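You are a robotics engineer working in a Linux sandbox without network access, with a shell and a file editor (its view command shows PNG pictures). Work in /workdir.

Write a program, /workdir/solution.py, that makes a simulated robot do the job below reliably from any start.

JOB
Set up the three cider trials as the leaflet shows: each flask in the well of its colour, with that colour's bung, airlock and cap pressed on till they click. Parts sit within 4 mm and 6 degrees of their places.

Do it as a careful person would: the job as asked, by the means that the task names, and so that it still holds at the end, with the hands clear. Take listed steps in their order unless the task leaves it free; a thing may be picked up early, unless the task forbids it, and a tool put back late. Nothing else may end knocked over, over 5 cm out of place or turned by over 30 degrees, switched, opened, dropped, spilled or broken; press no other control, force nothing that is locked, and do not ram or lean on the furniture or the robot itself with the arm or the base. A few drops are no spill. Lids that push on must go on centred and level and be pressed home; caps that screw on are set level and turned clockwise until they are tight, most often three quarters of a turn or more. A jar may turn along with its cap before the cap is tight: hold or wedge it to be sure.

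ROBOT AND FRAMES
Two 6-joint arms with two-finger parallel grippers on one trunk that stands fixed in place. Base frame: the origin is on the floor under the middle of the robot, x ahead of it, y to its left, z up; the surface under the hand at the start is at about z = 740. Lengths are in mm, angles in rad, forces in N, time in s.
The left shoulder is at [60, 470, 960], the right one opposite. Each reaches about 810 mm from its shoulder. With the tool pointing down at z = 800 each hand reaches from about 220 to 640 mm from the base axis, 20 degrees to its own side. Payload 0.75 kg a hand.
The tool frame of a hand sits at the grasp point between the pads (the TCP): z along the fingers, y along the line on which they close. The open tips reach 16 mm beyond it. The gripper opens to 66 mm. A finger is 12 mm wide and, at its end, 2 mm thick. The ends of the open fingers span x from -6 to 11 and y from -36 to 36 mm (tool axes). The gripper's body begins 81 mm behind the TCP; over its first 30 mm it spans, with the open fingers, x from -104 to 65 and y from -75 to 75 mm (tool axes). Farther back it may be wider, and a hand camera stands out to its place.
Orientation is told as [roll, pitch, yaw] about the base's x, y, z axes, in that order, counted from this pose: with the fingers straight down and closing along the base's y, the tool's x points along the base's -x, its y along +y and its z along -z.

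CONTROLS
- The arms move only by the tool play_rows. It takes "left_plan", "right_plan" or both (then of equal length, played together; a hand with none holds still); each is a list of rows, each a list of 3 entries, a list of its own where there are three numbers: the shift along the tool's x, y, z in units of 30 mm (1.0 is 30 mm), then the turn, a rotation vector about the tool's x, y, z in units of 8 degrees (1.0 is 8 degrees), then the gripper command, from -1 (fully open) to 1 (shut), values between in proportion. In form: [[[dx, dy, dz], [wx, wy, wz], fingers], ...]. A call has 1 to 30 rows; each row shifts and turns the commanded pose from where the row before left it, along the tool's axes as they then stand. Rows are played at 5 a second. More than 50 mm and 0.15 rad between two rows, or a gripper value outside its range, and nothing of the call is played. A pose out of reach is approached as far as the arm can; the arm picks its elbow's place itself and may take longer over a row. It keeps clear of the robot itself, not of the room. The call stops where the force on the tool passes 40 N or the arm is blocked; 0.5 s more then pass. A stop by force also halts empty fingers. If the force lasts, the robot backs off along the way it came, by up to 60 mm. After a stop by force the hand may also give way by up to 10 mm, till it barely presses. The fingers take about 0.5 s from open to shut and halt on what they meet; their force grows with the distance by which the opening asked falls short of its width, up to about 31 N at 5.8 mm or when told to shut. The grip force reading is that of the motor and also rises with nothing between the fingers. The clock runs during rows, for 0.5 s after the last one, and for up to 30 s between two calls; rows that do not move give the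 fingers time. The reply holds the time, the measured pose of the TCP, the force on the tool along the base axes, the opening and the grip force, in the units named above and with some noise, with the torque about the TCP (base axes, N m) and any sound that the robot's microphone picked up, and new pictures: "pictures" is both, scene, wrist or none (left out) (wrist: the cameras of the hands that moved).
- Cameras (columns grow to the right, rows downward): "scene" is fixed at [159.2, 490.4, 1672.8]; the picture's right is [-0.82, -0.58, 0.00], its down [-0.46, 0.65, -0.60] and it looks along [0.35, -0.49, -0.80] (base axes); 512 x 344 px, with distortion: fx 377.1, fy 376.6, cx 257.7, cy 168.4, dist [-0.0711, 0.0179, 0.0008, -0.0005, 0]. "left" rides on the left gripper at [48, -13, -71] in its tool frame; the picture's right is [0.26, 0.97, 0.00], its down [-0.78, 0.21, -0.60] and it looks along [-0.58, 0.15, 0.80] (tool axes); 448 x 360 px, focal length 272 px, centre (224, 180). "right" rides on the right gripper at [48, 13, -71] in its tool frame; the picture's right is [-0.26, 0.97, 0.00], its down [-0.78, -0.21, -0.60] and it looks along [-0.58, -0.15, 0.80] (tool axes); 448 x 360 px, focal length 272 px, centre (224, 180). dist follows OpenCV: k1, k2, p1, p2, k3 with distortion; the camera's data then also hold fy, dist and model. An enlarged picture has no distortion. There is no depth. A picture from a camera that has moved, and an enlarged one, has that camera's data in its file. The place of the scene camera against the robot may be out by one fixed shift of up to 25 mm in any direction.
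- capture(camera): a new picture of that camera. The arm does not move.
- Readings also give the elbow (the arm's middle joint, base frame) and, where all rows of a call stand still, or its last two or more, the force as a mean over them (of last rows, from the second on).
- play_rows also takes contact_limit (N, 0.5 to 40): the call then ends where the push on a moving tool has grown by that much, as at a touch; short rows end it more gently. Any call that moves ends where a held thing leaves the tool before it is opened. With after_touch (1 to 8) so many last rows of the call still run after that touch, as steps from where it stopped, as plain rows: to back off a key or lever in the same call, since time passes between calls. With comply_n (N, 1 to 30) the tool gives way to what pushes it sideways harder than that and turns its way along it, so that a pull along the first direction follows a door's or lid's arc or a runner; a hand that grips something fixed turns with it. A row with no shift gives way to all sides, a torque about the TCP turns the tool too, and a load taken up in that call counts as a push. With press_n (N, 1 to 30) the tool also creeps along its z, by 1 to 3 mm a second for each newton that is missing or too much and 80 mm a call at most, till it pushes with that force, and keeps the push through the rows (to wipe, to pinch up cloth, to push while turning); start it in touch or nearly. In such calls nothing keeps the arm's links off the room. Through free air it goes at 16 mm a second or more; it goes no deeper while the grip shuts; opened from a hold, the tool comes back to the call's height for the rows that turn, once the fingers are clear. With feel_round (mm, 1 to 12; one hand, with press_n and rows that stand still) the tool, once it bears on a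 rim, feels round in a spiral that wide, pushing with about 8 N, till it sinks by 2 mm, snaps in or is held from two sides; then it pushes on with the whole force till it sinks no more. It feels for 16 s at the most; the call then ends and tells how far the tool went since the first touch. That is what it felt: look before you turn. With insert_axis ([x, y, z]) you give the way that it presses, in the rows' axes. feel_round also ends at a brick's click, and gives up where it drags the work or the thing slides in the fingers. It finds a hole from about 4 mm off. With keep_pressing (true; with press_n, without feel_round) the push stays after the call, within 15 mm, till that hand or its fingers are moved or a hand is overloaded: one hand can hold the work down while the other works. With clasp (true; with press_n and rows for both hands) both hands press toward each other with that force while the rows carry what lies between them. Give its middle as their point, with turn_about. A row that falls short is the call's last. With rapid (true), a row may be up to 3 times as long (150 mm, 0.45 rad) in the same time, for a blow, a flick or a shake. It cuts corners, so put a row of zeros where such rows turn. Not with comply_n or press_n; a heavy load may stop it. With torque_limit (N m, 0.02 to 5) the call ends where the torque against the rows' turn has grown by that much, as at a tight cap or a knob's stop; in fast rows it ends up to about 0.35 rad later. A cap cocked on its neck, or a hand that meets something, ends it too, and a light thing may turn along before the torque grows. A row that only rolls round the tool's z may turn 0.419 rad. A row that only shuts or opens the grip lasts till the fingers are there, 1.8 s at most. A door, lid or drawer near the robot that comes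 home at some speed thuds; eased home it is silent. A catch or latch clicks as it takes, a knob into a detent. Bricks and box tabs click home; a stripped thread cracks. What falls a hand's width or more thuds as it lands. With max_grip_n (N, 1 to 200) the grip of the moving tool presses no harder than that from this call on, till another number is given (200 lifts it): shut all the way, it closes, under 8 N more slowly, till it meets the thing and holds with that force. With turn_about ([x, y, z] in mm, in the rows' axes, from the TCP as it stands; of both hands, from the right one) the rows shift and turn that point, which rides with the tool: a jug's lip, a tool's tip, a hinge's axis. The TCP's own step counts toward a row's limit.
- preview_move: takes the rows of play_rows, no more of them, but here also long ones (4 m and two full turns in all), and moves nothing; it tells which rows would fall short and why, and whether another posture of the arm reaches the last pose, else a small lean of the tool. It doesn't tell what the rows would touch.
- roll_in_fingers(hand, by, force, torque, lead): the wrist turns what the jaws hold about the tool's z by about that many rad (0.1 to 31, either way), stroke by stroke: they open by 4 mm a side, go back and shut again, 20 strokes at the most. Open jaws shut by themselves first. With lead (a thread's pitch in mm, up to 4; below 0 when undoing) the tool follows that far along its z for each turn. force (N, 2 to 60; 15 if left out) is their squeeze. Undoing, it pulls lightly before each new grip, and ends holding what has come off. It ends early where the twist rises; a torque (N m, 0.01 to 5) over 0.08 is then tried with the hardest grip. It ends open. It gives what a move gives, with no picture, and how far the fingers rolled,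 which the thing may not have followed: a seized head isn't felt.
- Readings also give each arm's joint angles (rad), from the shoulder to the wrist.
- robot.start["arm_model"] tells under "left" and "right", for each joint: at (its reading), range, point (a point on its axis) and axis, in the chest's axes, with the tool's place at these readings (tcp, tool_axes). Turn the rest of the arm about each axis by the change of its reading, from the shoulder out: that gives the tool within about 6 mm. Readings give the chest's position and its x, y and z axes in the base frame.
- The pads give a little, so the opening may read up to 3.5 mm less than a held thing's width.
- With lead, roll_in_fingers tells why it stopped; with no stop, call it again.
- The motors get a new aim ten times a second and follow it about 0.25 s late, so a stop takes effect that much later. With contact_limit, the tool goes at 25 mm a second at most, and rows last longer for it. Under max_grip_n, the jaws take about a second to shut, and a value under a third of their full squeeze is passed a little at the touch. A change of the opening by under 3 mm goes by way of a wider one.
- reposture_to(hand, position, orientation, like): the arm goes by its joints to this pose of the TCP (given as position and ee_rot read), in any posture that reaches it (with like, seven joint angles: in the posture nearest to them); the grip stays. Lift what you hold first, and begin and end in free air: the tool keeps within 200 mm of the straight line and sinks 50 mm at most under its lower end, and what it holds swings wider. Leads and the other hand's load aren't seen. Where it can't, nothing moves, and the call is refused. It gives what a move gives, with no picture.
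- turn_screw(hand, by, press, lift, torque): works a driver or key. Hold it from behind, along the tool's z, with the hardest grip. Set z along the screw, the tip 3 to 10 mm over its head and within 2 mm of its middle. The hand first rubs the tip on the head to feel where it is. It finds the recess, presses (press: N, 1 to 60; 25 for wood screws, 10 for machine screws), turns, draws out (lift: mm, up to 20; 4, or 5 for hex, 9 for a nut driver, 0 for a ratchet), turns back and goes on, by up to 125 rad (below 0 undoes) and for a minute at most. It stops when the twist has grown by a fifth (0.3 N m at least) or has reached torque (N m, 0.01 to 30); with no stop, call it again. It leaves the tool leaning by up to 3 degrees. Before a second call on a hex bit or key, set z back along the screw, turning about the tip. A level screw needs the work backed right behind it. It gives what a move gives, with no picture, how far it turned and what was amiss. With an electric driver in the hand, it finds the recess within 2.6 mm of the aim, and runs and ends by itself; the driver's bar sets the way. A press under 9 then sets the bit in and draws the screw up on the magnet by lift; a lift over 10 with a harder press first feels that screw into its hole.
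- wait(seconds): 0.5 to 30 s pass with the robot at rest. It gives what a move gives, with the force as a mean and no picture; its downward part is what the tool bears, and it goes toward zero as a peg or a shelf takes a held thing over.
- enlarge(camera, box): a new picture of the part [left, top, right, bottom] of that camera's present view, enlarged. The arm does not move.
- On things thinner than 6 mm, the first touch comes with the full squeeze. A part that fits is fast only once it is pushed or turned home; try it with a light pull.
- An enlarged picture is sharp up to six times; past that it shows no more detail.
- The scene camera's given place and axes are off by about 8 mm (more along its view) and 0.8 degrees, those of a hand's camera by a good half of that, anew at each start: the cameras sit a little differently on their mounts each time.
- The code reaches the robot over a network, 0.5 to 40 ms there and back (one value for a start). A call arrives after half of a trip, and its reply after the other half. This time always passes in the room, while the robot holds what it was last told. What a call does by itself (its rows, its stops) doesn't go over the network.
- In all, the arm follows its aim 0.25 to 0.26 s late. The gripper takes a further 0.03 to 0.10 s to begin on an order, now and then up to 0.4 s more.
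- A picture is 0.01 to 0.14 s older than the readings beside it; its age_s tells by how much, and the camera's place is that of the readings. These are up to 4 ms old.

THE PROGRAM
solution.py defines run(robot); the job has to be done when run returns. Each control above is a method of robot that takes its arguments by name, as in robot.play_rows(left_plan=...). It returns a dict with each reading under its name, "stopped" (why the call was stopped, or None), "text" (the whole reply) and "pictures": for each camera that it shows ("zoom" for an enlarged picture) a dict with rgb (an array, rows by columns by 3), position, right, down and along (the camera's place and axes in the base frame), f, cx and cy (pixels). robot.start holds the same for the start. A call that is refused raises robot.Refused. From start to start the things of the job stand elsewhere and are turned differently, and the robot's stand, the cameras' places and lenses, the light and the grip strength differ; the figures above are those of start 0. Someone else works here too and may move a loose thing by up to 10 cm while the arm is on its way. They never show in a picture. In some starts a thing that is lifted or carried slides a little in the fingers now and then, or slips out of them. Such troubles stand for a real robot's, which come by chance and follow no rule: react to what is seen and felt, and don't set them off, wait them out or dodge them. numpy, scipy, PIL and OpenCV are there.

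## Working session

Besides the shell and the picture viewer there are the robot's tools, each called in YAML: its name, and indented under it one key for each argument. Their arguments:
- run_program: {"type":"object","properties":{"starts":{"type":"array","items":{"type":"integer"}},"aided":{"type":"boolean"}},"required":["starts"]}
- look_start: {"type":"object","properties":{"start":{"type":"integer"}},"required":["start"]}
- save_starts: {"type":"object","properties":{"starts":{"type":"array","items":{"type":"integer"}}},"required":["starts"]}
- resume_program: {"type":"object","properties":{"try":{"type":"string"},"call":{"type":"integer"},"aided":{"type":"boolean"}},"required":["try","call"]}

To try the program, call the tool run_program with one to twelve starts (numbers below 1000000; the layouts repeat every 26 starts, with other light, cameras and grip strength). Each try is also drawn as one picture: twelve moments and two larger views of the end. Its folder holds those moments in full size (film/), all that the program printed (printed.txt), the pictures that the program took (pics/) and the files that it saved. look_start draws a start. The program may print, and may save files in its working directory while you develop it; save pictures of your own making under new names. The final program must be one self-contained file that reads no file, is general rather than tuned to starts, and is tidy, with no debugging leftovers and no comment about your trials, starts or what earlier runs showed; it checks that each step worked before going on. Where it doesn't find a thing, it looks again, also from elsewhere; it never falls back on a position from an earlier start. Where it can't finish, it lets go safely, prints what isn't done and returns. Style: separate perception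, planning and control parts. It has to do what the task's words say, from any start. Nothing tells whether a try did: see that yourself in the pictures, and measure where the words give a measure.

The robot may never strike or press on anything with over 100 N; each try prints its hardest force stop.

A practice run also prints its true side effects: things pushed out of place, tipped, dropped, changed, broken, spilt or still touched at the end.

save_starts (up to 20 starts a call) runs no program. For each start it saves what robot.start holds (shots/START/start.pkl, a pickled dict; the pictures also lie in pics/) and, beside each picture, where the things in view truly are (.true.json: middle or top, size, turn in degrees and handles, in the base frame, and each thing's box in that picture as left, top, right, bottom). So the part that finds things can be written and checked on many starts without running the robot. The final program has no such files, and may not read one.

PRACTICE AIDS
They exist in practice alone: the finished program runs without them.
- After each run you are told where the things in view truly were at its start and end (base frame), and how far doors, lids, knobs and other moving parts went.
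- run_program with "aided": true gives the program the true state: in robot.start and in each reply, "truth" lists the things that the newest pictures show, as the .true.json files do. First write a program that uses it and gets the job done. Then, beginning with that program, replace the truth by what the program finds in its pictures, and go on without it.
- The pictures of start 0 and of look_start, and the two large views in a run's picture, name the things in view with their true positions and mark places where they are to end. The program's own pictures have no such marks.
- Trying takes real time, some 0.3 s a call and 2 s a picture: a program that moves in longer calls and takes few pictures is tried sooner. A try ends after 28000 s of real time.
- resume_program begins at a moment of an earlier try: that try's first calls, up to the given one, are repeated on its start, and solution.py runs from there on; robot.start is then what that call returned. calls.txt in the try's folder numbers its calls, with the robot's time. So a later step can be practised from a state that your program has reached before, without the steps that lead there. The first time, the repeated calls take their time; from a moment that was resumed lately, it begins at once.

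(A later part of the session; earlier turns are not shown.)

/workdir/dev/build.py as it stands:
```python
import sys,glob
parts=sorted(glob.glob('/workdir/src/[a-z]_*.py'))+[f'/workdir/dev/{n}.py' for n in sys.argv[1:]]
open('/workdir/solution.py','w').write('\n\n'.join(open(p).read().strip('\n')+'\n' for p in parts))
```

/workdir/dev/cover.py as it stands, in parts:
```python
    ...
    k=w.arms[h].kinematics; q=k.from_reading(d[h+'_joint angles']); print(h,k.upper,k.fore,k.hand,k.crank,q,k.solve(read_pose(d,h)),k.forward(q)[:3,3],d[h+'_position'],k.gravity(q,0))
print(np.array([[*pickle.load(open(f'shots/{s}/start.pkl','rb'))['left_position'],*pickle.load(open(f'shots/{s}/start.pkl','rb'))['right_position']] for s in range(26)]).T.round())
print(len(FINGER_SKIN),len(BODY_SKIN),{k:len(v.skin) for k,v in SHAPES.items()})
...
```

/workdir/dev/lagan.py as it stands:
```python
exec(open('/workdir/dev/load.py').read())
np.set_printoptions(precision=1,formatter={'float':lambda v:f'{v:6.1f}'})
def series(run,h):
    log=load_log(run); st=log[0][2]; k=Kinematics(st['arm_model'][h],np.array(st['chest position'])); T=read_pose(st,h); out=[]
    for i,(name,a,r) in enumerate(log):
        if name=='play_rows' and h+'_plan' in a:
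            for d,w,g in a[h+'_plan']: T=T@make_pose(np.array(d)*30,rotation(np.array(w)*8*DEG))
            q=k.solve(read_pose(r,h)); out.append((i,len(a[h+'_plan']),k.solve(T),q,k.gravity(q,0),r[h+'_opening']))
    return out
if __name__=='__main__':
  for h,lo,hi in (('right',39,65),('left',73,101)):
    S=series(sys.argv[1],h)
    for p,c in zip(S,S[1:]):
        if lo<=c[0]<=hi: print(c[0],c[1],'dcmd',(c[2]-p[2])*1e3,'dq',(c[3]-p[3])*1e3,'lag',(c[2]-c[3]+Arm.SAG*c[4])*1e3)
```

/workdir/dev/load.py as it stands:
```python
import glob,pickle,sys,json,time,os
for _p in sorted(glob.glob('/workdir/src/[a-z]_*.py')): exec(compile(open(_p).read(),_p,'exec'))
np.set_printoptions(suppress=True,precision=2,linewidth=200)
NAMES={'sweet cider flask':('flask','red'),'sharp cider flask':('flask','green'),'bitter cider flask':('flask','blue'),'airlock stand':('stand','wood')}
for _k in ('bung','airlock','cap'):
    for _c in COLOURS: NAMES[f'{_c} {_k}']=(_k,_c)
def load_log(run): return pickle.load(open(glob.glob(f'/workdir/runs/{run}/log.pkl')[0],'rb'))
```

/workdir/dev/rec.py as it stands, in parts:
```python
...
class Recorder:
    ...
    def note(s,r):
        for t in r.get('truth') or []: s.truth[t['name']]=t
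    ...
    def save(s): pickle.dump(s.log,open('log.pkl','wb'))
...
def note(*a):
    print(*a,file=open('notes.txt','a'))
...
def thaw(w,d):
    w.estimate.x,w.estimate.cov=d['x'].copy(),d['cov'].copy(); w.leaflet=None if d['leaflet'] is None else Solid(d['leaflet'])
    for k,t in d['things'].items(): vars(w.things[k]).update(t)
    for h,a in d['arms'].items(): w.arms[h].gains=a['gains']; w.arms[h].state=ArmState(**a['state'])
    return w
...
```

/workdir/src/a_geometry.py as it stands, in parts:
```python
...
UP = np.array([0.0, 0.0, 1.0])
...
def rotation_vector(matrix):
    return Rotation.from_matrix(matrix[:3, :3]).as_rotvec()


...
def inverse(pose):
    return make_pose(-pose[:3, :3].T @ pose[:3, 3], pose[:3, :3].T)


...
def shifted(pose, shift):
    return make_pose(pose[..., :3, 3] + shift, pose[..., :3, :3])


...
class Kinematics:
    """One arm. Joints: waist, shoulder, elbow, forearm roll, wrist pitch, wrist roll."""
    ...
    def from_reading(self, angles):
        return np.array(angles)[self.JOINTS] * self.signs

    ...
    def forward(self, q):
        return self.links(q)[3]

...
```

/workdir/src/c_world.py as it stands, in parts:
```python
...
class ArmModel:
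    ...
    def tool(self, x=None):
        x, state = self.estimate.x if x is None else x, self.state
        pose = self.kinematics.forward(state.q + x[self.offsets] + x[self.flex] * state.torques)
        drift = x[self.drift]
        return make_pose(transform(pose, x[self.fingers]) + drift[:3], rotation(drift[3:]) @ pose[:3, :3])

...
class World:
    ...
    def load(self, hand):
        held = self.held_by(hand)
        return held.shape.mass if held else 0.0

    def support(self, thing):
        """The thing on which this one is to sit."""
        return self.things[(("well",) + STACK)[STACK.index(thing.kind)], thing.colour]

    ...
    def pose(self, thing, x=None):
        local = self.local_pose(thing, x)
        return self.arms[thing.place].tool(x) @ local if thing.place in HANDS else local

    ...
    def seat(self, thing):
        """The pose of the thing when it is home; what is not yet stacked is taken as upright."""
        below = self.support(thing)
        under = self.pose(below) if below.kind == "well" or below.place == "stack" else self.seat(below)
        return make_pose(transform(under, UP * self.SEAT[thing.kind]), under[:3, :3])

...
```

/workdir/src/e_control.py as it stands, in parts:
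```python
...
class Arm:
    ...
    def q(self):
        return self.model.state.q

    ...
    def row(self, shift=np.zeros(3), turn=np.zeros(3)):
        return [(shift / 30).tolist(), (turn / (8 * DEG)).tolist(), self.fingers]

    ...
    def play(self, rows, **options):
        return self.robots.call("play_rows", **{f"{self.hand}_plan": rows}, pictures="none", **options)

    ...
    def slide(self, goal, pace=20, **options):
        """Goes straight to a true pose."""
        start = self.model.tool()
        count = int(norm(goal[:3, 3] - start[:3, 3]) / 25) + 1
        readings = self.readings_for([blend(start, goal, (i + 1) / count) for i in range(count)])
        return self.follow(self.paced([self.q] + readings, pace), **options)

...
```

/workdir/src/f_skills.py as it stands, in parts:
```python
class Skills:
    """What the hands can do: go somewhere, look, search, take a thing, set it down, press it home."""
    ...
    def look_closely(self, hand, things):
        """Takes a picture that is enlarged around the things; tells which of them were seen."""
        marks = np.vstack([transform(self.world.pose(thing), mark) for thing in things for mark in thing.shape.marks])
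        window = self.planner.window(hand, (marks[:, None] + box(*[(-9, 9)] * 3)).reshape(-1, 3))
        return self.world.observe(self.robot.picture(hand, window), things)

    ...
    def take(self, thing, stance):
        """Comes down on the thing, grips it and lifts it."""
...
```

View /workdir/runs/009_start14/film.png

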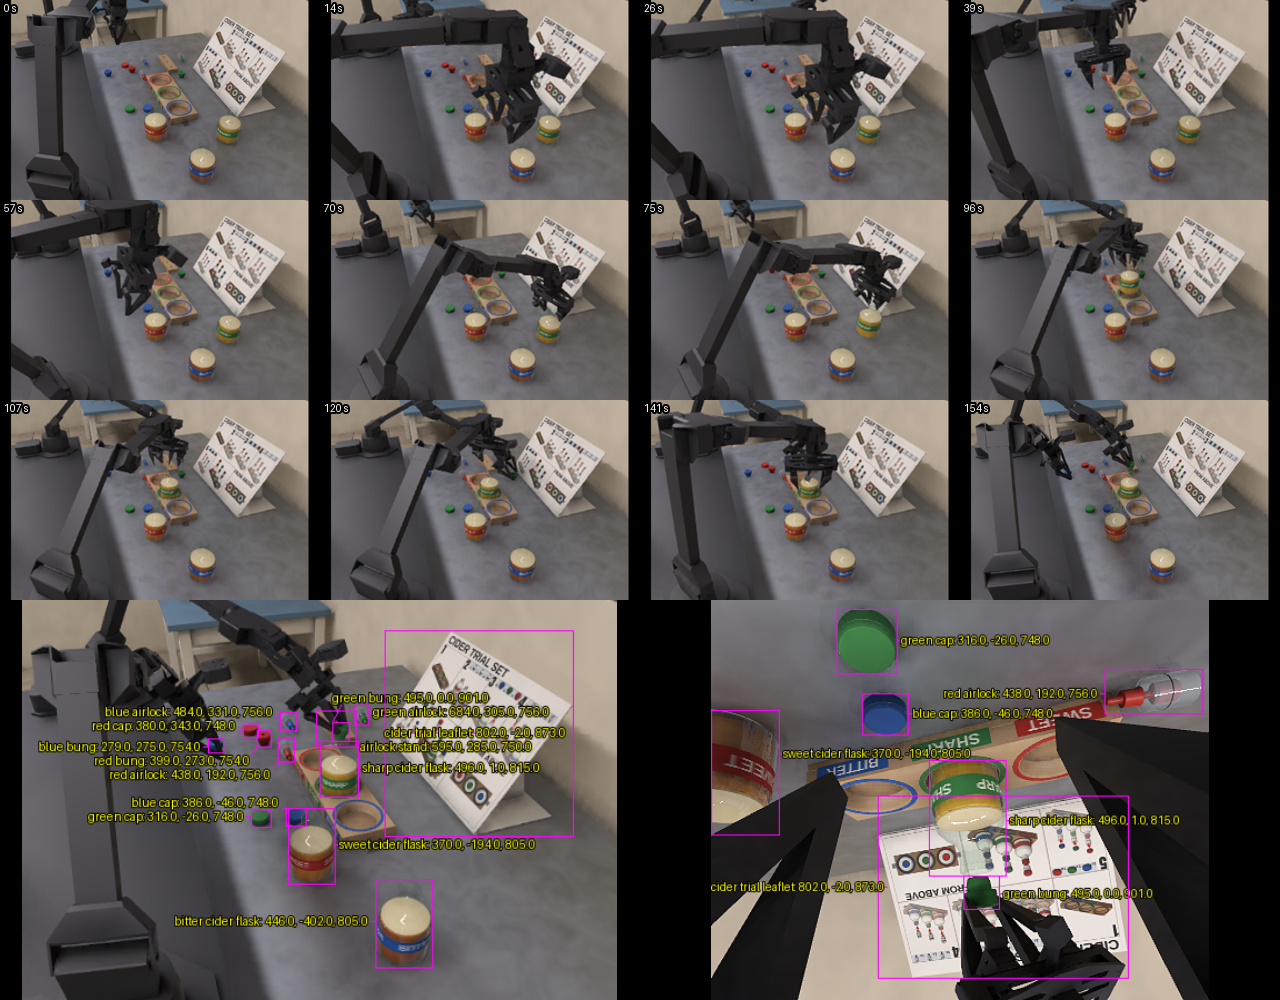

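```bash
cd /workdir && python dev/lagan.py 009_start14; tail -5 runs/009_start14/calls.txt; cat runs/009_start14/printed.txt | tail -30
```

```text
39 6 dcmd [ -26.8   62.3 -209.4  -31.2 -209.6  -17.1] dq [ -24.3   59.0 -190.3  -27.2 -216.5  -14.6] lag [  -5.1   36.3  -26.6  -18.5    9.0    1.3]
40 6 dcmd [  -4.6   37.9   33.4    1.7  -62.2    0.0] dq [  -5.6   46.5    0.8    4.0  -52.5   -3.9] lag [  -4.1   28.1    6.0  -20.8   -0.7    5.2]
41 3 dcmd [   6.4   16.0   32.3   -3.7  -37.4   12.4] dq [  -0.3   15.6   34.4   -4.7  -35.8    4.1] lag [   2.5   28.5    3.8  -19.7   -2.3   13.5]
42 2 dcmd [   2.6  -26.1  -13.8    3.0   -1.5   -0.1] dq [  -0.4    0.4   -5.0    7.0    0.3   -0.4] lag [   5.5    2.1   -4.9  -23.8   -4.1   13.9]
43 2 dcmd [   2.5   -7.9   13.8   -5.1   -1.7    0.6] dq [   1.2   -8.6    2.5   -5.2   -2.6    1.5] lag [   6.8    2.7    6.4  -23.7   -3.1   12.9]
44 1 dcmd [   0.0    0.0    0.0    0.0    0.0    0.0] dq [   2.1    1.7   -3.4   -4.6    5.9    5.1] lag [   4.8    1.0    9.8  -19.0   -9.0    7.9]
45 7 dcmd [   1.5  -54.6  -75.1    6.7  116.4  -15.6] dq [  -0.7  -41.2  -45.5    7.4  107.5   -5.2] lag [   7.0  -12.6  -19.6  -19.7   -0.2   -2.5]
46 16 dcmd [ 505.5  306.6 -592.0   17.7  292.2  -37.9] dq [ 508.3  285.2 -622.6    4.1  305.7  -32.9] lag [   4.1   12.7   11.2   -6.3  -13.6   -7.5]
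48 2 dcmd [  -7.8    5.1   48.6    8.1  -42.2   -3.6] dq [  -0.1    0.6   49.9    8.2  -43.6   -9.5] lag [  -3.6   17.1    9.9   -6.5  -12.2   -1.6]
55 2 dcmd [   3.7    2.8   16.5   -2.8  -19.5    3.9] dq [  -2.0    8.4   -1.9   -0.8   -9.4    2.1] lag [   2.0   11.7   28.4   -8.5  -22.3    0.3]
56 2 dcmd [   0.8    0.4   12.0    2.8   -5.5  -11.0] dq [  -0.3   -2.1   31.3    1.9  -19.2   -4.8] lag [   3.1   14.1    9.0   -7.6   -8.6   -5.9]
57 2 dcmd [   2.8    1.6  -17.6   -2.7   12.8   10.9] dq [   0.5    1.2  -10.6   -3.3   16.4    1.8] lag [   5.5   14.5    2.1   -7.0  -12.3    3.2]
59 2 dcmd [  -2.2  -11.5   -3.1    4.2   -6.1   -3.1] dq [  -0.0    1.1  -10.6    2.0    1.5   -0.8] lag [   3.2    1.9    9.6   -4.8  -19.9    0.9]
60 3 dcmd [  -3.2   17.3   48.1    1.4  -49.0    2.5] dq [  -0.4    0.0   59.1    4.3  -65.2    0.9] lag [   0.4   19.2   -1.4   -7.8   -3.6    2.4]
61 2 dcmd [   0.8    8.2   22.6   -3.5  -16.2    1.6] dq [   0.2    8.2    6.7   -3.5   -7.8   -0.3] lag [   1.1   19.2   14.4   -7.7  -12.0    4.3]
62 3 dcmd [  -1.6    8.3   23.9    2.9  -35.7    0.3] dq [  -0.9    5.2    7.1    1.0  -24.4   -0.7] lag [   0.4   22.4   31.2   -5.8  -23.4    5.3]
63 1 dcmd [   0.0    0.0    0.0    0.0    0.0    0.0] dq [   0.3    0.8   -1.4    2.5    4.5    1.2] lag [   0.1   21.6   32.6   -8.3  -27.9    4.1]
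64 7 dcmd [   1.1  -49.4 -119.4    1.5  131.0  -12.4] dq [   0.0  -23.0 -106.2    1.3  115.3   -4.5] lag [   1.1   -4.9   19.4   -8.2  -12.1   -3.7]
65 1 dcmd [   0.0    0.0    0.0    0.0    0.0    0.0] dq [  -0.1   -2.3    3.5    0.0   -3.2   -0.2] lag [   1.2   -2.7   16.0   -8.2   -8.9   -3.6]
73 1 dcmd [   0.0    0.0    0.0    0.0    0.0    0.0] dq [   0.2   -0.4    2.2   -0.4   -1.7    0.7] lag [   6.3   26.0   22.0    0.3   -9.8    7.3]
74 3 dcmd [  16.1   55.6   68.7 -284.9 -341.2  254.9] dq [  17.2   52.2   64.0 -279.8 -337.9  250.8] lag [   5.1   29.8   26.7   -3.4  -12.7   11.3]
76 6 dcmd [  -6.9   54.0  -15.7  -44.5  -43.9   49.3] dq [  -0.4   56.9   -5.4  -40.6  -38.7   41.5] lag [  -1.5   27.0   16.4   -7.4  -18.0   19.2]
78 2 dcmd [  -1.0   25.6   -7.6  -22.5  -21.6   27.3] dq [   0.1   22.9   -3.0  -12.4  -31.9   16.6] lag [  -2.6   29.7   11.8  -17.7   -7.6   29.8]
79 2 dcmd [  -1.3  -18.1    0.1   -8.8   10.1    9.2] dq [  -0.8    1.7   -4.2  -14.5    4.5   19.8] lag [  -3.1    9.9   16.1  -11.9   -2.0   19.3]
80 2 dcmd [  -0.4   -8.0   13.4    6.4    5.7  -11.7] dq [   0.3   -0.7    5.8   -4.0   11.5    2.4] lag [  -3.8    2.5   23.7   -1.3   -7.9    5.2]
81 2 dcmd [  -0.8   -3.2  -13.5    9.7   -6.0  -12.8] dq [  -1.9   -3.1    1.1   14.3   -9.7  -18.4] lag [  -2.7    2.5    9.1   -6.0   -4.2   10.9]
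82 1 dcmd [   0.0    0.0    0.0    0.0    0.0    0.0] dq [  -0.6    0.6   -3.2   -3.3    4.7   -0.2] lag [  -2.1    1.8   12.3   -2.6   -8.9   11.0]
83 7 dcmd [  -0.6  -87.5   30.4   72.7   61.5  -83.8] dq [   0.4  -87.3   33.6   40.8   48.8  -45.3] lag [  -3.1    1.4    9.2   29.5    3.9  -27.4]
85 16 dcmd [-369.8 -415.2  358.0  587.1   10.1 -800.6] dq [-368.7 -423.3  356.5  612.0   19.0 -824.3] lag [  -4.3    5.2   10.9   -0.3   -4.5   -3.7]
87 2 dcmd [  -0.9   44.4   17.3    7.4  -39.2  -13.9] dq [   0.5   13.4   19.9   10.4  -37.6  -17.3] lag [  -5.8   36.3    8.2   -3.2   -6.1   -0.4]
94 2 dcmd [  12.5    2.2   15.3   -3.5  -27.0    9.3] dq [   2.0    3.5   12.9  -10.2  -24.5    9.8] lag [   4.7   35.0   10.6    3.6   -8.6   -0.9]
95 2 dcmd [   1.5    2.2    4.3    7.2   -5.3  -11.1] dq [   0.9    6.9   -1.7    7.2   -3.8   -5.3] lag [   5.4   30.4   16.6    3.6  -10.1   -6.7]
96 2 dcmd [   0.6  -26.1    6.3   -1.7   -1.6   -0.0] dq [  -0.2   -1.2    3.4   10.6   -1.5   -9.1] lag [   6.3    5.5   19.5   -8.8  -10.2    2.3]
98 2 dcmd [   0.2   -4.1    4.4   -6.7   -2.0    5.3] dq [   0.5    0.3    2.6   -1.9    3.1   -0.0] lag [   6.0    1.1   21.3  -13.5  -15.3    7.7]
99 2 dcmd [  -2.4   -4.5    1.8   -4.9   -5.1    3.4] dq [  -0.3   -3.3    1.5  -15.5   -7.1    6.2] lag [   3.9   -0.1   21.6   -2.7  -13.3    4.9]
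100 2 dcmd [  -0.0   -1.2    0.3   11.4    2.1  -11.3] dq [  -0.0   -1.1    2.9    0.9   -2.7   -1.0] lag [   3.9   -0.2   19.1    7.7   -8.5   -5.4]
96 150.8 s play_rows
97 150.8 s enlarge
98 151.9 s play_rows
99 152.8 s play_rows
100 153.7 s play_rows
```

```bash
cd /workdir && cat >> dev/rec.py <<'EOF'
def resume(robot,path):
    cp=pickle.load(open(path,'rb'))
    now=robot.start; robot.first=cp['start']; robot.start=cp['start']
    sk=Skills(robot); thaw(sk.world,cp['world'])
    for h,(lag,f) in cp['arms'].items(): sk.arms[h].lag,sk.arms[h].fingers=lag,f
    robot.start=now; sk.robot.take(now)
    return sk,cp
def said(r):
    "the reply's text without the routine readings"
    return ' / '.join(l for l in r['text'].split('\n') if not any(l.startswith(p) for p in ('left_','right_','chest','clock')))[:400]
EOF
cat > dev/p1.py <<'EOF'
def run(robot):
    global REC
    REC=robot=Recorder(robot)
    try:
        sk,cp=resume(robot,'/workdir/runs/009_start14/cp_bung.pkl'); w=sk.world
        f=w.things['bung','green']; arm=sk.arms['left']
        def state(r): note('   ',w.pose(f)[:3,3]-w.seat(f)[:3,3],'F',r['left_force'],'M',r['left_moment'],'op',r['left_opening'],said(r),[k for k in r if not k.startswith(('left','right'))])
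        for i in range(18):
            down=arm.model.tool()[:3,:3].T@-UP
            r=arm.play([arm.row(down*2.5),arm.row(),arm.row()]); state(r)
            if i%2==1:
                sk.look_closely('right',[f,w.support(f)])
            if r['stopped'] or r['left_force'][2]>28: break
    finally: robot.save()
EOF
python dev/build.py rec p1
```

```text
(no output)
```

resume_program:
  try: "009_start14"
  call: 100
  aided: true

```text
start 14: the program ran to its end; ended at 175 s after 27 calls; force stops 0; side effects: tf bung green is still touched; picture: runs/010_start14/film.png
truly, at the start (base frame, mm): sweet cider flask middle [370.0, -194.0, 805.0], turned -63.0 degrees; sharp cider flask middle [608.0, -291.0, 805.0], turned 54.0 degrees; bitter cider flask middle [446.0, -402.0, 805.0], turned -115.0 degrees; red bung middle [399.0, 273.0, 754.0], turned 152.0 degrees; red airlock middle [438.0, 192.0, 756.0], turned 174.0 degrees; red cap middle [380.0, 343.0, 748.0], turned -33.0 degrees; green bung middle [617.0, 147.0, 754.0], turned 18.0 degrees; green airlock middle [684.0, 305.0, 756.0], turned 170.0 degrees; green cap middle [316.0, -26.0, 748.0], turned 13.0 degrees; blue bung middle [279.0, 275.0, 754.0], turned 22.0 degrees; blue airlock middle [484.0, 331.0, 756.0], turned -179.0 degrees; blue cap middle [386.0, -46.0, 748.0], turned 87.0 degrees; airlock stand middle [595.0, 285.0, 750.0], turned -90.0 degrees
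truly, at the end (base frame, mm): sweet cider flask middle [370.0, -194.0, 805.0], turned -63.0 degrees; sharp cider flask middle [497.0, 0.0, 815.0], turned 84.0 degrees; bitter cider flask middle [446.0, -402.0, 805.0], turned -115.0 degrees; red bung middle [399.0, 273.0, 754.0], turned 152.0 degrees; red airlock middle [438.0, 192.0, 756.0], turned 174.0 degrees; red cap middle [380.0, 343.0, 748.0], turned -33.0 degrees; green bung middle [498.0, 0.0, 881.0], turned 20.0 degrees; green airlock middle [684.0, 305.0, 756.0], turned 170.0 degrees; green cap middle [316.0, -26.0, 748.0], turned 13.0 degrees; blue bung middle [279.0, 275.0, 754.0], turned 22.0 degrees; blue airlock middle [484.0, 331.0, 756.0], turned -179.0 degrees; blue cap middle [386.0, -46.0, 748.0], turned 87.0 degrees; cider trial leaflet middle [802.0, -2.0, 873.0], turned -91.0 degrees; airlock stand middle [595.0, 285.0, 750.0], turned -90.0 degrees
```

```bash
cd /workdir && cat runs/010_start14/notes.txt; ls runs/010_start14/pics | tail
```

```text
    [ 1.02  0.26 20.92] F [3.4, -3.5, -0.1] M [0.06, 0.09, -0.03] op 32.7 left joints allow a turn about the tool's z of: [3.142, -2.793] ['stopped', 'text', 'clock', 'chest position', 'chest axes', 'truth', 'pictures']
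    [ 1.04  0.15 20.7 ] F [3.2, -3.7, -0.1] M [0.0, 0.01, 0.0] op 32.7 left joints allow a turn about the tool's z of: [3.142, -2.793] ['stopped', 'text', 'clock', 'chest position', 'chest axes', 'truth', 'pictures']
[3] close right green bung=True | green flask=True  green bung: est-true [ 2.56 -4.55 -1.12] tilt est 0.2 true 0 over seat [ 1.27  0.04 20.79] true rel [ 1.  0. 86.] est rel [ 1.42 -0.09 85.29]
    [ 1.92 -0.48 21.55] F [1.5, -2.6, -0.3] M [0.05, 0.01, -0.04] op 32.7 left joints allow a turn about the tool's z of: [3.142, -2.793] ['stopped', 'text', 'clock', 'chest position', 'chest axes', 'truth', 'pictures']
    [ 1.51 -0.21 19.75] F [1.4, -2.2, 0.3] M [0.04, 0.02, 0.02] op 32.7 left joints allow a turn about the tool's z of: [3.142, -2.793] ['stopped', 'text', 'clock', 'chest position', 'chest axes', 'truth', 'pictures']
[6] close right green bung=True | green flask=True  green bung: est-true [ 2.97 -4.7  -1.26] tilt est 0.6 true 0 over seat [ 1.76 -0.21 19.65] true rel [ 1.  0. 85.] est rel [ 1.8  -0.23 84.15]
    [ 1.92  0.15 18.68] F [2.1, -1.4, 0.1] M [0.09, 0.04, -0.02] op 32.7 left joints allow a turn about the tool's z of: [3.142, -2.793] ['stopped', 'text', 'clock', 'chest position', 'chest axes', 'truth', 'pictures']
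    [ 1.76 -0.41 17.91] F [0.3, -2.1, 0.0] M [0.04, 0.07, 0.01] op 32.7 left joints allow a turn about the tool's z of: [3.142, -2.793] ['stopped', 'text', 'clock', 'chest position', 'chest axes', 'truth', 'pictures']
[9] close right green bung=True | green flask=True  green bung: est-true [ 3.21 -4.88 -0.99] tilt est 1.1 true 1 over seat [ 2.03 -0.5  17.94] true rel [ 1.  0. 83.] est rel [ 2.02 -0.4  82.43]
    [ 1.97 -0.66 17.56] F [-0.2, -0.4, 0.2] M [0.03, 0.07, 0.04] op 32.7 left joints allow a turn about the tool's z of: [3.142, -2.793] ['stopped', 'text', 'clock', 'chest position', 'chest axes', 'truth', 'pictures']
    [ 1.65 -0.56 16.67] F [1.1, -1.3, 0.8] M [0.02, 0.07, 0.03] op 32.7 left joints allow a turn about the tool's z of: [3.142, -2.793] ['stopped', 'text', 'clock', 'chest position', 'chest axes', 'truth', 'pictures']
[12] close right green bung=True | green flask=True  green bung: est-true [ 3.04 -4.89 -1.28] tilt est 1.3 true 1 over seat [ 1.9  -0.56 16.64] true rel [ 1.  0. 82.] est rel [ 1.83 -0.41 81.14]
    [ 2.25 -0.35 15.46] F [0.7, -1.3, 2.3] M [0.0, 0.04, -0.01] op 32.7 left joints allow a turn about the tool's z of: [3.142, -2.793] ['stopped', 'text', 'clock', 'chest position', 'chest axes', 'truth', 'pictures']
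    [ 2.15 -0.33 13.65] F [0.5, -0.9, 0.9] M [0.07, 0.03, 0.0] op 32.7 left joints allow a turn about the tool's z of: [3.142, -2.793] ['stopped', 'text', 'clock', 'chest position', 'chest axes', 'truth', 'pictures']
[15] close right green bung=True | green flask=True  green bung: est-true [ 3.35 -4.55 -1.25] tilt est 1.5 true 1 over seat [ 2.31 -0.2  13.67] true rel [ 1.  0. 79.] est rel [ 2.13 -0.07 78.17]
    [ 2.48 -0.11 11.3 ] F [0.8, 0.8, 2.3] M [0.03, 0.03, -0.03] op 32.7 left joints allow a turn about the tool's z of: [3.142, -2.793] ['stopped', 'text', 'clock', 'chest position', 'chest axes', 'truth', 'pictures']
    [ 2.58 -0.41  9.29] F [1.3, 0.0, 1.0] M [0.04, 0.08, -0.01] op 32.7 left joints allow a turn about the tool's z of: [3.142, -2.793] ['stopped', 'text', 'clock', 'chest position', 'chest axes', 'truth', 'pictures']
[18] close right green bung=True | green flask=True  green bung: est-true [ 3.67 -4.6  -1.76] tilt est 1.6 true 1 over seat [ 2.65 -0.26  9.17] true rel [ 1.  0. 75.] est rel [ 2.43 -0.11 73.66]
    [ 2.85 -0.29  8.47] F [-1.0, 0.7, 2.5] M [0.09, 0.06, 0.01] op 32.7 left joints allow a turn about the tool's z of: [3.142, -2.793] ['stopped', 'text', 'clock', 'chest position', 'chest axes', 'truth', 'pictures']
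    [ 3.24 -0.66  7.4 ] F [-1.3, 0.6, 2.7] M [0.08, 0.03, -0.02] op 32.7 left joints allow a turn about the tool's z of: [3.316, -2.793] ['stopped', 'text', 'clock', 'chest position', 'chest axes', 'truth', 'pictures']
[21] close right green bung=True | green flask=True  green bung: est-true [ 3.17 -4.11 -2.04] tilt est 1.9 true 1 over seat [ 3.18 -0.86  6.89] true rel [ 1. -1. 73.] est rel [ 2.91 -0.67 71.38]
    [ 2.46 -0.46  1.08] F [-1.7, -0.8, 2.0] M [0.04, 0.05, -0.02] op 32.7 left joints allow a turn about the tool's z of: [3.316, -2.793] ['stopped', 'text', 'clock', 'chest position', 'chest axes', 'truth', 'pictures']
    [ 2.66 -0.85  0.82] F [-1.5, 1.0, 4.1] M [0.08, 0.1, 0.01] op 32.7 left joints allow a turn about the tool's z of: [3.316, -2.793] ['stopped', 'text', 'clock', 'chest position', 'chest axes', 'truth', 'pictures']
[24] close right green bung=None | green flask=True  green bung: est-true [ 3.65 -4.16 -2.09] tilt est 1.9 true 1 over seat [ 2.66 -0.92  0.83] true rel [ 1.  0. 67.] est rel [ 2.4  -0.72 65.33]
    [ 3.54 -1.52  1.07] F [-1.6, 1.3, 4.8] M [0.11, 0.07, -0.05] op 32.7 left joints allow a turn about the tool's z of: [3.316, -2.793] ['stopped', 'text', 'clock', 'chest position', 'chest axes', 'truth', 'pictures']
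    [ 3.6  -1.72  0.2 ] F [-1.8, 1.2, 5.9] M [0.22, 0.02, 0.02] op 32.7 left joints allow a turn about the tool's z of: [3.316, -2.793] / heard: snap ['stopped', 'text', 'clock', 'chest position', 'chest axes', 'heard', 'truth', 'pictures']
[27] close right green bung=None | green flask=True  green bung: est-true [ 3.48 -4.87 -1.76] tilt est 2.4 true 1 over seat [ 3.59 -1.71  0.18] true rel [ 1.  0. 66.] est rel [ 3.21 -1.45 64.66]
138_zoom.json
138_zoom.png
141_zoom.json
141_zoom.png
144_zoom.json
144_zoom.png
147_zoom.json
147_zoom.png
151_zoom.json
151_zoom.png
```

```bash
cd /workdir && cat > dev/t1.py <<'EOF'
exec(open('/workdir/dev/load.py').read())
log=load_log('009_start14')
for i,(n,a,r) in enumerate(log):
    if 46<=i<=56 and 'right_position' in r or 64<=i<=84 and 'right_position' in r: print(i,n,[k for k in a if 'plan' in k],r['clock'],r['right_position'],r['right_ee_rot'],r['right_joint angles'],r['right_force'])
log=load_log('010_start14')
print(log[-2][2]['text']); print(repr(log[-2][2]['heard']))
EOF
python dev/t1.py
```

```text
46 play_rows ['right_plan'] 79.0 [496.5, 1.5, 927.7] [0.012, -0.36, 0.796] [0.822, 0.906, 0.0, 0.611, 0.003, 1.267, 0.023] [-6.0, -7.4, -6.5]
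48 play_rows ['right_plan'] 80.0 [494.9, 1.9, 911.9] [0.017, -0.353, 0.803] [0.824, 0.908, 0.0, 0.658, 0.01, 1.225, 0.016] [-3.5, -3.6, -6.0]
49 play_rows ['left_plan'] 86.5 [495.3, 1.6, 911.3] [0.018, -0.351, 0.801] [0.822, 0.909, 0.0, 0.656, 0.01, 1.227, 0.016] [-1.9, -2.3, -4.8]
52 play_rows ['left_plan'] 95.8 [496.0, 1.0, 910.1] [0.017, -0.349, 0.801] [0.82, 0.911, 0.0, 0.654, 0.012, 1.227, 0.014] [-1.8, -1.4, -4.7]
55 play_rows ['right_plan'] 97.3 [497.1, 2.2, 907.9] [0.017, -0.356, 0.799] [0.82, 0.913, 0.0, 0.661, 0.012, 1.211, 0.014] [1.7, 1.9, -2.9]
56 play_rows ['right_plan'] 98.2 [495.4, 0.6, 899.0] [0.017, -0.346, 0.803] [0.82, 0.913, 0.0, 0.688, 0.012, 1.196, 0.012] [2.6, 2.2, -4.1]
64 play_rows ['right_plan'] 107.1 [497.2, 3.4, 921.0] [0.021, -0.368, 0.804] [0.82, 0.902, 0.0, 0.641, 0.016, 1.23, 0.009] [-0.7, 0.1, -1.4]
65 play_rows ['right_plan'] 107.8 [497.3, 3.4, 921.4] [0.021, -0.37, 0.804] [0.82, 0.902, 0.0, 0.641, 0.016, 1.23, 0.009] [-0.2, -0.5, -1.6]
67 play_rows ['left_plan'] 111.4 [497.7, 3.5, 923.3] [0.021, -0.374, 0.805] [0.82, 0.901, 0.0, 0.639, 0.016, 1.23, 0.009] [0.2, -0.2, -0.5]
70 play_rows ['left_plan'] 113.7 [497.9, 3.5, 924.0] [0.021, -0.375, 0.804] [0.82, 0.901, 0.0, 0.637, 0.017, 1.23, 0.009] [-1.1, 0.8, -1.1]
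73 play_rows ['left_plan'] 114.8 [498.2, 3.9, 925.0] [0.021, -0.379, 0.803] [0.82, 0.899, 0.0, 0.637, 0.017, 1.229, 0.009] [6.8, 6.4, -0.3]
74 play_rows ['left_plan'] 116.2 [498.2, 3.8, 925.4] [0.021, -0.379, 0.803] [0.82, 0.899, 0.0, 0.637, 0.017, 1.229, 0.009] [3.0, 3.3, -0.4]
76 play_rows ['left_plan'] 118.0 [498.3, 4.0, 926.1] [0.021, -0.379, 0.803] [0.82, 0.897, 0.0, 0.637, 0.017, 1.229, 0.009] [2.9, 3.8, 0.2]
78 play_rows ['left_plan'] 119.0 [498.3, 4.0, 926.3] [0.021, -0.38, 0.803] [0.82, 0.897, 0.0, 0.637, 0.017, 1.229, 0.009] [2.7, 4.4, -0.4]
79 play_rows ['left_plan'] 119.9 [498.3, 4.0, 926.6] [0.02, -0.38, 0.805] [0.82, 0.897, 0.0, 0.637, 0.017, 1.229, 0.009] [2.4, 3.5, -0.9]
80 play_rows ['left_plan'] 120.8 [498.0, 3.9, 926.6] [0.02, -0.38, 0.805] [0.82, 0.897, 0.0, 0.637, 0.017, 1.229, 0.009] [2.7, 2.6, -0.4]
81 play_rows ['left_plan'] 121.7 [498.1, 3.9, 926.8] [0.02, -0.38, 0.805] [0.82, 0.895, 0.0, 0.637, 0.017, 1.229, 0.009] [3.2, 3.0, -1.3]
82 play_rows ['left_plan'] 123.2 [498.1, 3.9, 927.1] [0.02, -0.38, 0.805] [0.82, 0.895, 0.0, 0.637, 0.017, 1.229, 0.009] [2.1, 2.9, 0.8]
83 play_rows ['left_plan'] 125.1 [498.4, 4.1, 927.5] [0.023, -0.382, 0.804] [0.819, 0.895, 0.0, 0.637, 0.017, 1.229, 0.009] [2.7, 2.3, -0.7]
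84 play_rows ['right_plan'] 129.1 [328.4, -493.2, 1067.1] [0.019, -0.012, 0.018] [-0.101, -0.302, 0.0, 1.864, 0.019, 1.569, -0.119] [2.5, -0.5, 1.5]
clock: 175.2
left_position: [496.4, 2.2, 895.9]
left_ee_rot: [0.047, -0.796, -0.815]
left_force: [-1.8, 1.2, 5.9]
left_mean force: [-1.48, 0.89, 5.73]
left_moment: [0.22, 0.02, 0.02]
left_opening: 32.7
left_gripper_force: 33.1
left_joint angles: [0.84, 0.639, 0.0, 1.377, -0.195, 0.337, 0.202]
left_elbow: [211.0, 301.7, 1163.0]
right_position: [250.2, 26.3, 902.0]
right_ee_rot: [0.002, -0.513, 0.005]
right_force: [0.4, -0.8, -0.2]
right_mean force: [0.14, -0.68, 0.59]
right_moment: [-0.04, 0.0, 0.02]
right_opening: 66.4
right_gripper_force: 0.1
right_joint angles: [1.386, 0.606, 0.0, 1.293, -0.545, 1.192, 1.573]
right_elbow: [99.9, -253.8, 1174.9]
left joints allow a turn about the tool's z of: [3.316, -2.793]
chest position: [-0.1, 0.1, 960.0]
chest axes: [[1.0, 0.0, 0.0001], [0.0, 1.0, 0.0], [-0.0001, 0.0, 1.0]]
heard: snap
'snap'
```

```bash
cd /workdir && cat > dev/p2.py <<'EOF'
def run(robot):
    global REC
    REC=robot=Recorder(robot); out=[]
    try:
        sk,cp=resume(robot,'/workdir/runs/009_start14/cp_bung.pkl'); w=sk.world
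        arm=sk.arms['left']; k=arm.kinematics
        arm.slide(shifted(arm.model.tool(),UP*60))
        q0=arm.q.copy(); c=q0.copy()
        def go(new,still=0):
            nonlocal c
            step=inverse(k.forward(c))@k.forward(new); c=new
            r=arm.play([arm.row(step[:3,3],rotation_vector(step))]+[arm.row()]*still)
            out.append((c-q0,k.from_reading(r['left_joint angles']),arm.q.copy(),r['left_force'],r['left_moment'],r['clock']))
        for sign,n in ((1,25),(-1,50),(1,40)):
            for i in range(n): go(c+sign*0.002*np.array([1,-1,1,1,1,1]))
        for i in range(6): go(c,10)
        for d in (8,8,-30,-8,-8,30,8,-30,30,-30):
            go(c+d*0.001*np.array([1,-1,1,1,1,1]),1); go(c,1)
        pickle.dump(out,open('ramp.pkl','wb'))
    finally: robot.save()
EOF
python dev/build.py rec p2
```

```text
(no output)
```

resume_program:
  try: "009_start14"
  call: 100

```text
start 14: the program ran to its end; ended at 274 s after 142 calls; force stops 0; side effects: tf bung green is still touched; picture: runs/011_start14/film.png
truly, at the start (base frame, mm): sweet cider flask middle [370.0, -194.0, 805.0], turned -63.0 degrees; sharp cider flask middle [608.0, -291.0, 805.0], turned 54.0 degrees; bitter cider flask middle [446.0, -402.0, 805.0], turned -115.0 degrees; red bung middle [399.0, 273.0, 754.0], turned 152.0 degrees; red airlock middle [438.0, 192.0, 756.0], turned 174.0 degrees; red cap middle [380.0, 343.0, 748.0], turned -33.0 degrees; green bung middle [617.0, 147.0, 754.0], turned 18.0 degrees; green airlock middle [684.0, 305.0, 756.0], turned 170.0 degrees; green cap middle [316.0, -26.0, 748.0], turned 13.0 degrees; blue bung middle [279.0, 275.0, 754.0], turned 22.0 degrees; blue airlock middle [484.0,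 331.0, 756.0], turned -179.0 degrees; blue cap middle [386.0, -46.0, 748.0], turned 87.0 degrees; airlock stand middle [595.0, 285.0, 750.0], turned -90.0 degrees
truly, at the end (base frame, mm): sweet cider flask middle [370.0, -194.0, 805.0], turned -63.0 degrees; sharp cider flask middle [496.0, 1.0, 815.0], turned 84.0 degrees; bitter cider flask middle [446.0, -402.0, 805.0], turned -115.0 degrees; red bung middle [399.0, 273.0, 754.0], turned 152.0 degrees; red airlock middle [438.0, 192.0, 756.0], turned 174.0 degrees; red cap middle [380.0, 343.0, 748.0], turned -33.0 degrees; green bung middle [500.0, 10.0, 978.0], turned 20.0 degrees; green airlock middle [684.0, 305.0, 756.0], turned 170.0 degrees; green cap middle [316.0, -26.0, 748.0], turned 13.0 degrees; blue bung middle [279.0, 275.0, 754.0], turned 22.0 degrees; blue airlock middle [484.0, 331.0, 756.0], turned -179.0 degrees; blue cap middle [386.0, -46.0, 748.0], turned 87.0 degrees; cider trial leaflet middle [802.0, -2.0, 873.0], turned -91.0 degrees; airlock stand middle [595.0, 285.0, 750.0], turned -90.0 degrees
```

```bash
cd /workdir && python -c "import matplotlib; print(matplotlib.__version__)"; cat > dev/t2.py <<'EOF'
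import pickle,numpy as np,sys,cv2
o=pickle.load(open(sys.argv[1],'rb'))
c=np.array([x[0] for x in o])*1e3; r=np.array([x[1] for x in o])*1e3; q=np.array([x[2] for x in o])*1e3
print('ik-reading mean',(q-r).mean(0).round(1),'sd',(q-r).std(0).round(2))
r0=r[0]
im=np.full((900,1300,3),255,np.uint8)
for j in range(6):
    ox,oy=(j%2)*650+10,(j//2)*300+150
    for arr,col in ((c[:,j],(0,0,0)),(r[:,j]-r0[j],(0,0,255)),((c[:,j]-r[:,j]+r0[j])*2,(0,160,0))):
        pts=np.column_stack([ox+np.arange(len(arr))*620/len(arr),oy-arr*2.2]).astype(np.int32)
        cv2.polylines(im,[pts],False,col,1,cv2.LINE_AA)
    for v in range(-60,61,20): cv2.putText(im,str(v),(ox,int(oy-v*2.2)),0,0.35,(100,100,100)); cv2.line(im,(ox,int(oy-v*2.2)),(ox+620,int(oy-v*2.2)),(225,225,225))
cv2.imwrite('/workdir/dev/ramp.png',im)
EOF
python dev/t2.py runs/011_start14/ramp.pkl
```

```text
ik-reading mean [-0.1  0.2 -0.1  0.3 -0.8 -1.2] sd [0.59 0.69 1.09 1.52 1.26 1.81]Traceback (most recent call last):
  File "<string>", line 1, in <module>
    import matplotlib; print(matplotlib.__version__)
    ^^^^^^^^^^^^^^^^^
ModuleNotFoundError: No module named 'matplotlib'
```

View /workdir/dev/ramp.png

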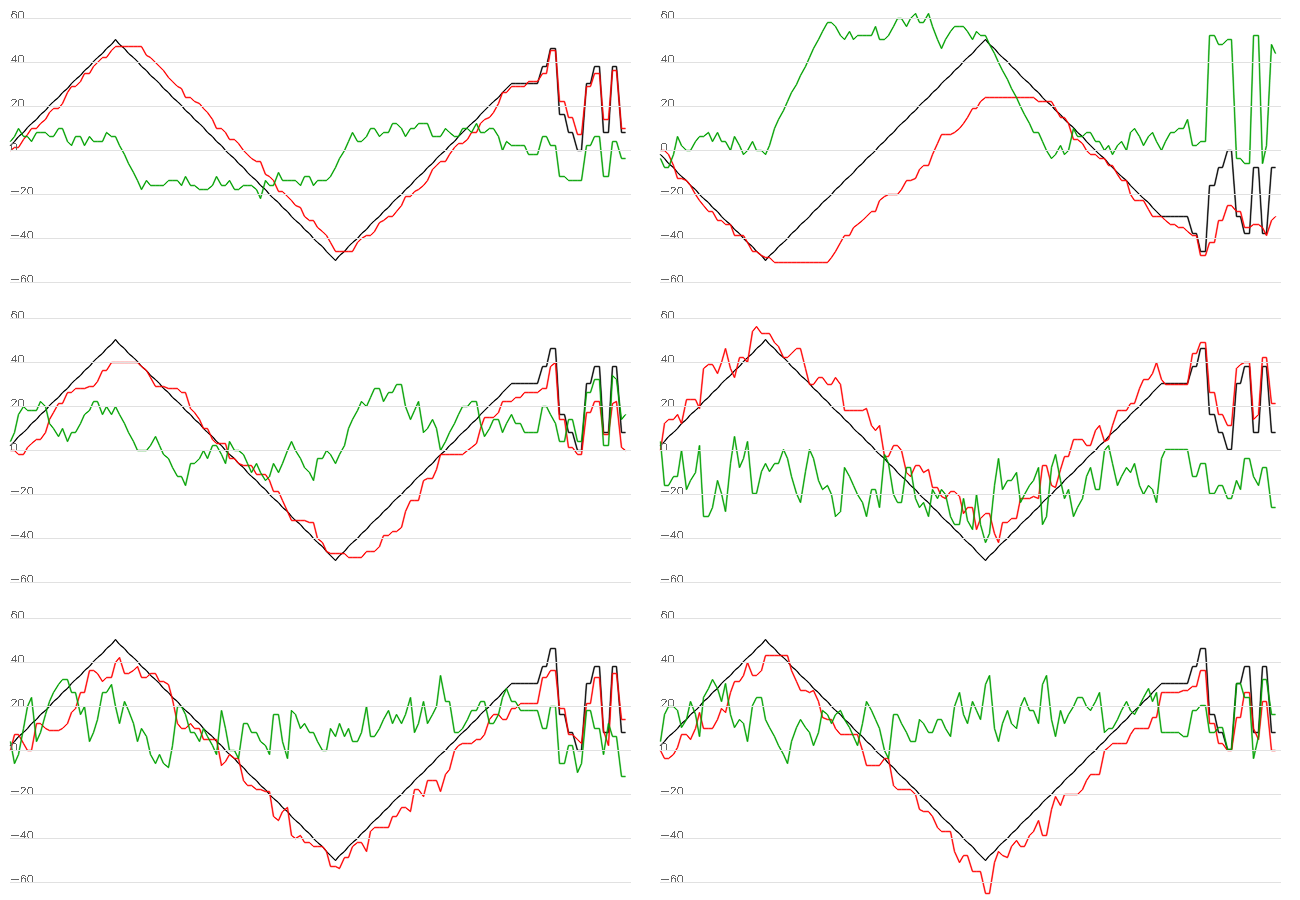

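```bash
cd /workdir && cat > dev/t3.py <<'EOF'
exec(open('/workdir/dev/load.py').read())
o=pickle.load(open('runs/011_start14/ramp.pkl','rb')); st=load_log('009_start14')[0][2]
k=Kinematics(st['arm_model']['left'],np.array(st['chest position']))
c=np.array([x[0] for x in o]); r=np.array([x[1] for x in o])
for lo,hi in ((42,74),(92,114)):
    P=np.array([k.forward(q) for q in r[lo:hi]]); t=np.arange(hi-lo)
    V=np.column_stack([P[:,:3,3],[rotation_vector(p@inverse(P[0]))*1e3 for p in P]])
    res=V-np.polynomial.polynomial.polyval(t,np.polynomial.polynomial.polyfit(t,V,2)).T
    print('sd',res.std(0),'autocorr',[(res[1:,j]@res[:-1,j]/(res[:,j]@res[:,j])).round(2) for j in range(6)])
    lag=(c-r)[lo:hi]*1e3; print('joint sd',lag.std(0)); print(np.corrcoef(lag.T).round(1))
print((c[115:]*1e3).round(), )
for a,b in zip(c[115:],r[115:]): print((a*1e3).round(),((a-b+r[0])*1e3).round())
EOF
python dev/t3.py | tail -48
```

```text
 [ 30. -30.  30.  30.  30.  30.]
 [ 30. -30.  30.  30.  30.  30.]
 [ 38. -38.  38.  38.  38.  38.]
 [ 38. -38.  38.  38.  38.  38.]
 [ 46. -46.  46.  46.  46.  46.]
 [ 46. -46.  46.  46.  46.  46.]
 [ 16. -16.  16.  16.  16.  16.]
 [ 16. -16.  16.  16.  16.  16.]
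 [  8.  -8.   8.   8.   8.   8.]
 [  8.  -8.   8.   8.   8.   8.]
 [  0.   0.   0.   0.   0.   0.]
 [  0.   0.   0.   0.   0.   0.]
 [ 30. -30.  30.  30.  30.  30.]
 [ 30. -30.  30.  30.  30.  30.]
 [ 38. -38.  38.  38.  38.  38.]
 [ 38. -38.  38.  38.  38.  38.]
 [  8.  -8.   8.   8.   8.   8.]
 [  8.  -8.   8.   8.   8.   8.]
 [ 38. -38.  38.  38.  38.  38.]
 [ 38. -38.  38.  38.  38.  38.]
 [  8.  -8.   8.   8.   8.   8.]
 [  8.  -8.   8.   8.   8.   8.]]
[ 30. -30.  30.  30.  30.  30.] [ 1.  2.  6.  0. 11.  4.]
[ 30. -30.  30.  30.  30.  30.] [1. 4. 6. 0. 9. 4.]
[ 30. -30.  30.  30.  30.  30.] [1. 4. 4. 0. 9. 4.]
[ 30. -30.  30.  30.  30.  30.] [-1.  5.  4.  0.  9.  4.]
[ 30. -30.  30.  30.  30.  30.] [-1.  5.  4.  0.  9.  3.]
[ 30. -30.  30.  30.  30.  30.] [-1.  7.  4.  0.  9.  3.]
[ 38. -38.  38.  38.  38.  38.] [ 3.  1. 10. -6.  5.  9.]
[ 38. -38.  38.  38.  38.  38.] [ 3.  1. 10. -6.  5.  9.]
[ 46. -46.  46.  46.  46.  46.] [ 1.  2.  8. -3. 10. 10.]
[ 46. -46.  46.  46.  46.  46.] [ 1.  2.  6. -3. 10. 10.]
[ 16. -16.  16.  16.  16.  16.] [ -6.  26.   2. -10.  -3.   4.]
[ 16. -16.  16.  16.  16.  16.] [ -6.  26.   2. -10.  -3.   4.]
[ 8. -8.  8.  8.  8.  8.] [-7. 24.  7. -8.  1.  5.]
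[ 8. -8.  8.  8.  8.  8.] [-7. 24.  7. -8.  1.  5.]
[0. 0. 0. 0. 0. 0.] [ -7.  25.   2. -11.  -5.   0.]
[0. 0. 0. 0. 0. 0.] [ -7.  25.   2. -11.  -3.   0.]
[ 30. -30.  30.  30.  30.  30.] [ 1. -2. 13. -7.  9. 15.]
[ 30. -30.  30.  30.  30.  30.] [ 1. -2. 13. -9.  9. 15.]
[ 38. -38.  38.  38.  38.  38.] [ 3. -3. 16. -2.  5. 12.]
[ 38. -38.  38.  38.  38.  38.] [ 3. -3. 16. -2.  5. 12.]
[ 8. -8.  8.  8.  8.  8.] [-6. 26.  1. -6. -1. -2.]
[ 8. -8.  8.  8.  8.  8.] [-6. 26.  1. -8.  6.  3.]
[ 38. -38.  38.  38.  38.  38.] [ 2. -3. 17. -4.  3. 16.]
[ 38. -38.  38.  38.  38.  38.] [ 2.  1. 16. -4.  3. 16.]
[ 8. -8.  8.  8.  8.  8.] [ -2.  24.   7. -13.  -6.   8.]
[ 8. -8.  8.  8.  8.  8.] [ -2.  22.   8. -13.  -6.   8.]
```

```bash
cd /workdir && python dev/t3.py | head -18
```

```text
sd [0.47 0.67 0.82 3.19 3.23 1.85] autocorr [np.float64(0.02), np.float64(0.35), np.float64(0.13), np.float64(0.01), np.float64(0.18), np.float64(0.05)]
joint sd [1.19 1.96 2.43 4.35 3.17 3.26]
[[ 1.  -0.   0.  -0.7  0.1  0.5]
 [-0.   1.  -0.8 -0.1  0.1 -0. ]
 [ 0.  -0.8  1.   0.1 -0.1 -0. ]
 [-0.7 -0.1  0.1  1.  -0.1 -0.6]
 [ 0.1  0.1 -0.1 -0.1  1.   0.2]
 [ 0.5 -0.  -0.  -0.6  0.2  1. ]]
sd [0.59 0.69 1.   2.79 2.63 1.82] autocorr [np.float64(0.35), np.float64(0.45), np.float64(0.36), np.float64(0.24), np.float64(0.29), np.float64(0.52)]
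joint sd [1.47 1.79 2.98 3.99 3.36 2.74]
[[ 1.  -0.3  0.3 -0.2 -0.4 -0.1]
 [-0.3  1.  -0.7 -0.2  0.6  0.4]
 [ 0.3 -0.7  1.   0.1 -0.6 -0.3]
 [-0.2 -0.2  0.1  1.  -0.2 -0.6]
 [-0.4  0.6 -0.6 -0.2  1.   0.5]
 [-0.1  0.4 -0.3 -0.6  0.5  1. ]]
[[ 30. -30.  30.  30.  30.  30.]
 [ 30. -30.  30.  30.  30.  30.]
```

```bash
cd /workdir && cat > dev/t4.py <<'EOF'
exec(open('/workdir/dev/load.py').read())
o=pickle.load(open('runs/011_start14/ramp.pkl','rb')); st=load_log('009_start14')[0][2]
k=Kinematics(st['arm_model']['left'],np.array(st['chest position']))
c=np.array([x[0] for x in o]); r=np.array([x[2] for x in o])
def jac(q):
    T=k.forward(q); J=[]
    for d in np.eye(6)*1e-5:
        U=k.forward(q+d); J.append(np.r_[(U[:3,3]-T[:3,3])/1e3,rotation_vector(U@inverse(T))]/1e-5)
    return np.array(J)
tau=np.array([jac(x[2])@np.r_[x[3],x[4]] for x in o]); lag=c-r
for j in range(6):
    p=np.polyfit(lag[:,j],tau[:,j],1); print(j,p,'corr',np.corrcoef(lag[:,j],tau[:,j])[0,1].round(2),'tau range',np.percentile(tau[:,j],[10,50,90]))
EOF
python dev/t4.py
```

```text
0 [-36.32  30.48] corr -0.53 tau range [-0.43 -0.03  0.42]
1 [-9.04 -4.43] corr -0.25 tau range [-0.07  0.49  0.89]
2 [-125.89 -154.07] corr -0.74 tau range [-1.17 -0.14  1.48]
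3 [-2.08 -0.27] corr -0.15 tau range [-0.08 -0.02  0.08]
4 [-89.66 -54.89] corr -0.68 tau range [-0.84 -0.28  0.86]
5 [-1.33  0.16] corr -0.18 tau range [-0.04 -0.    0.04]
```

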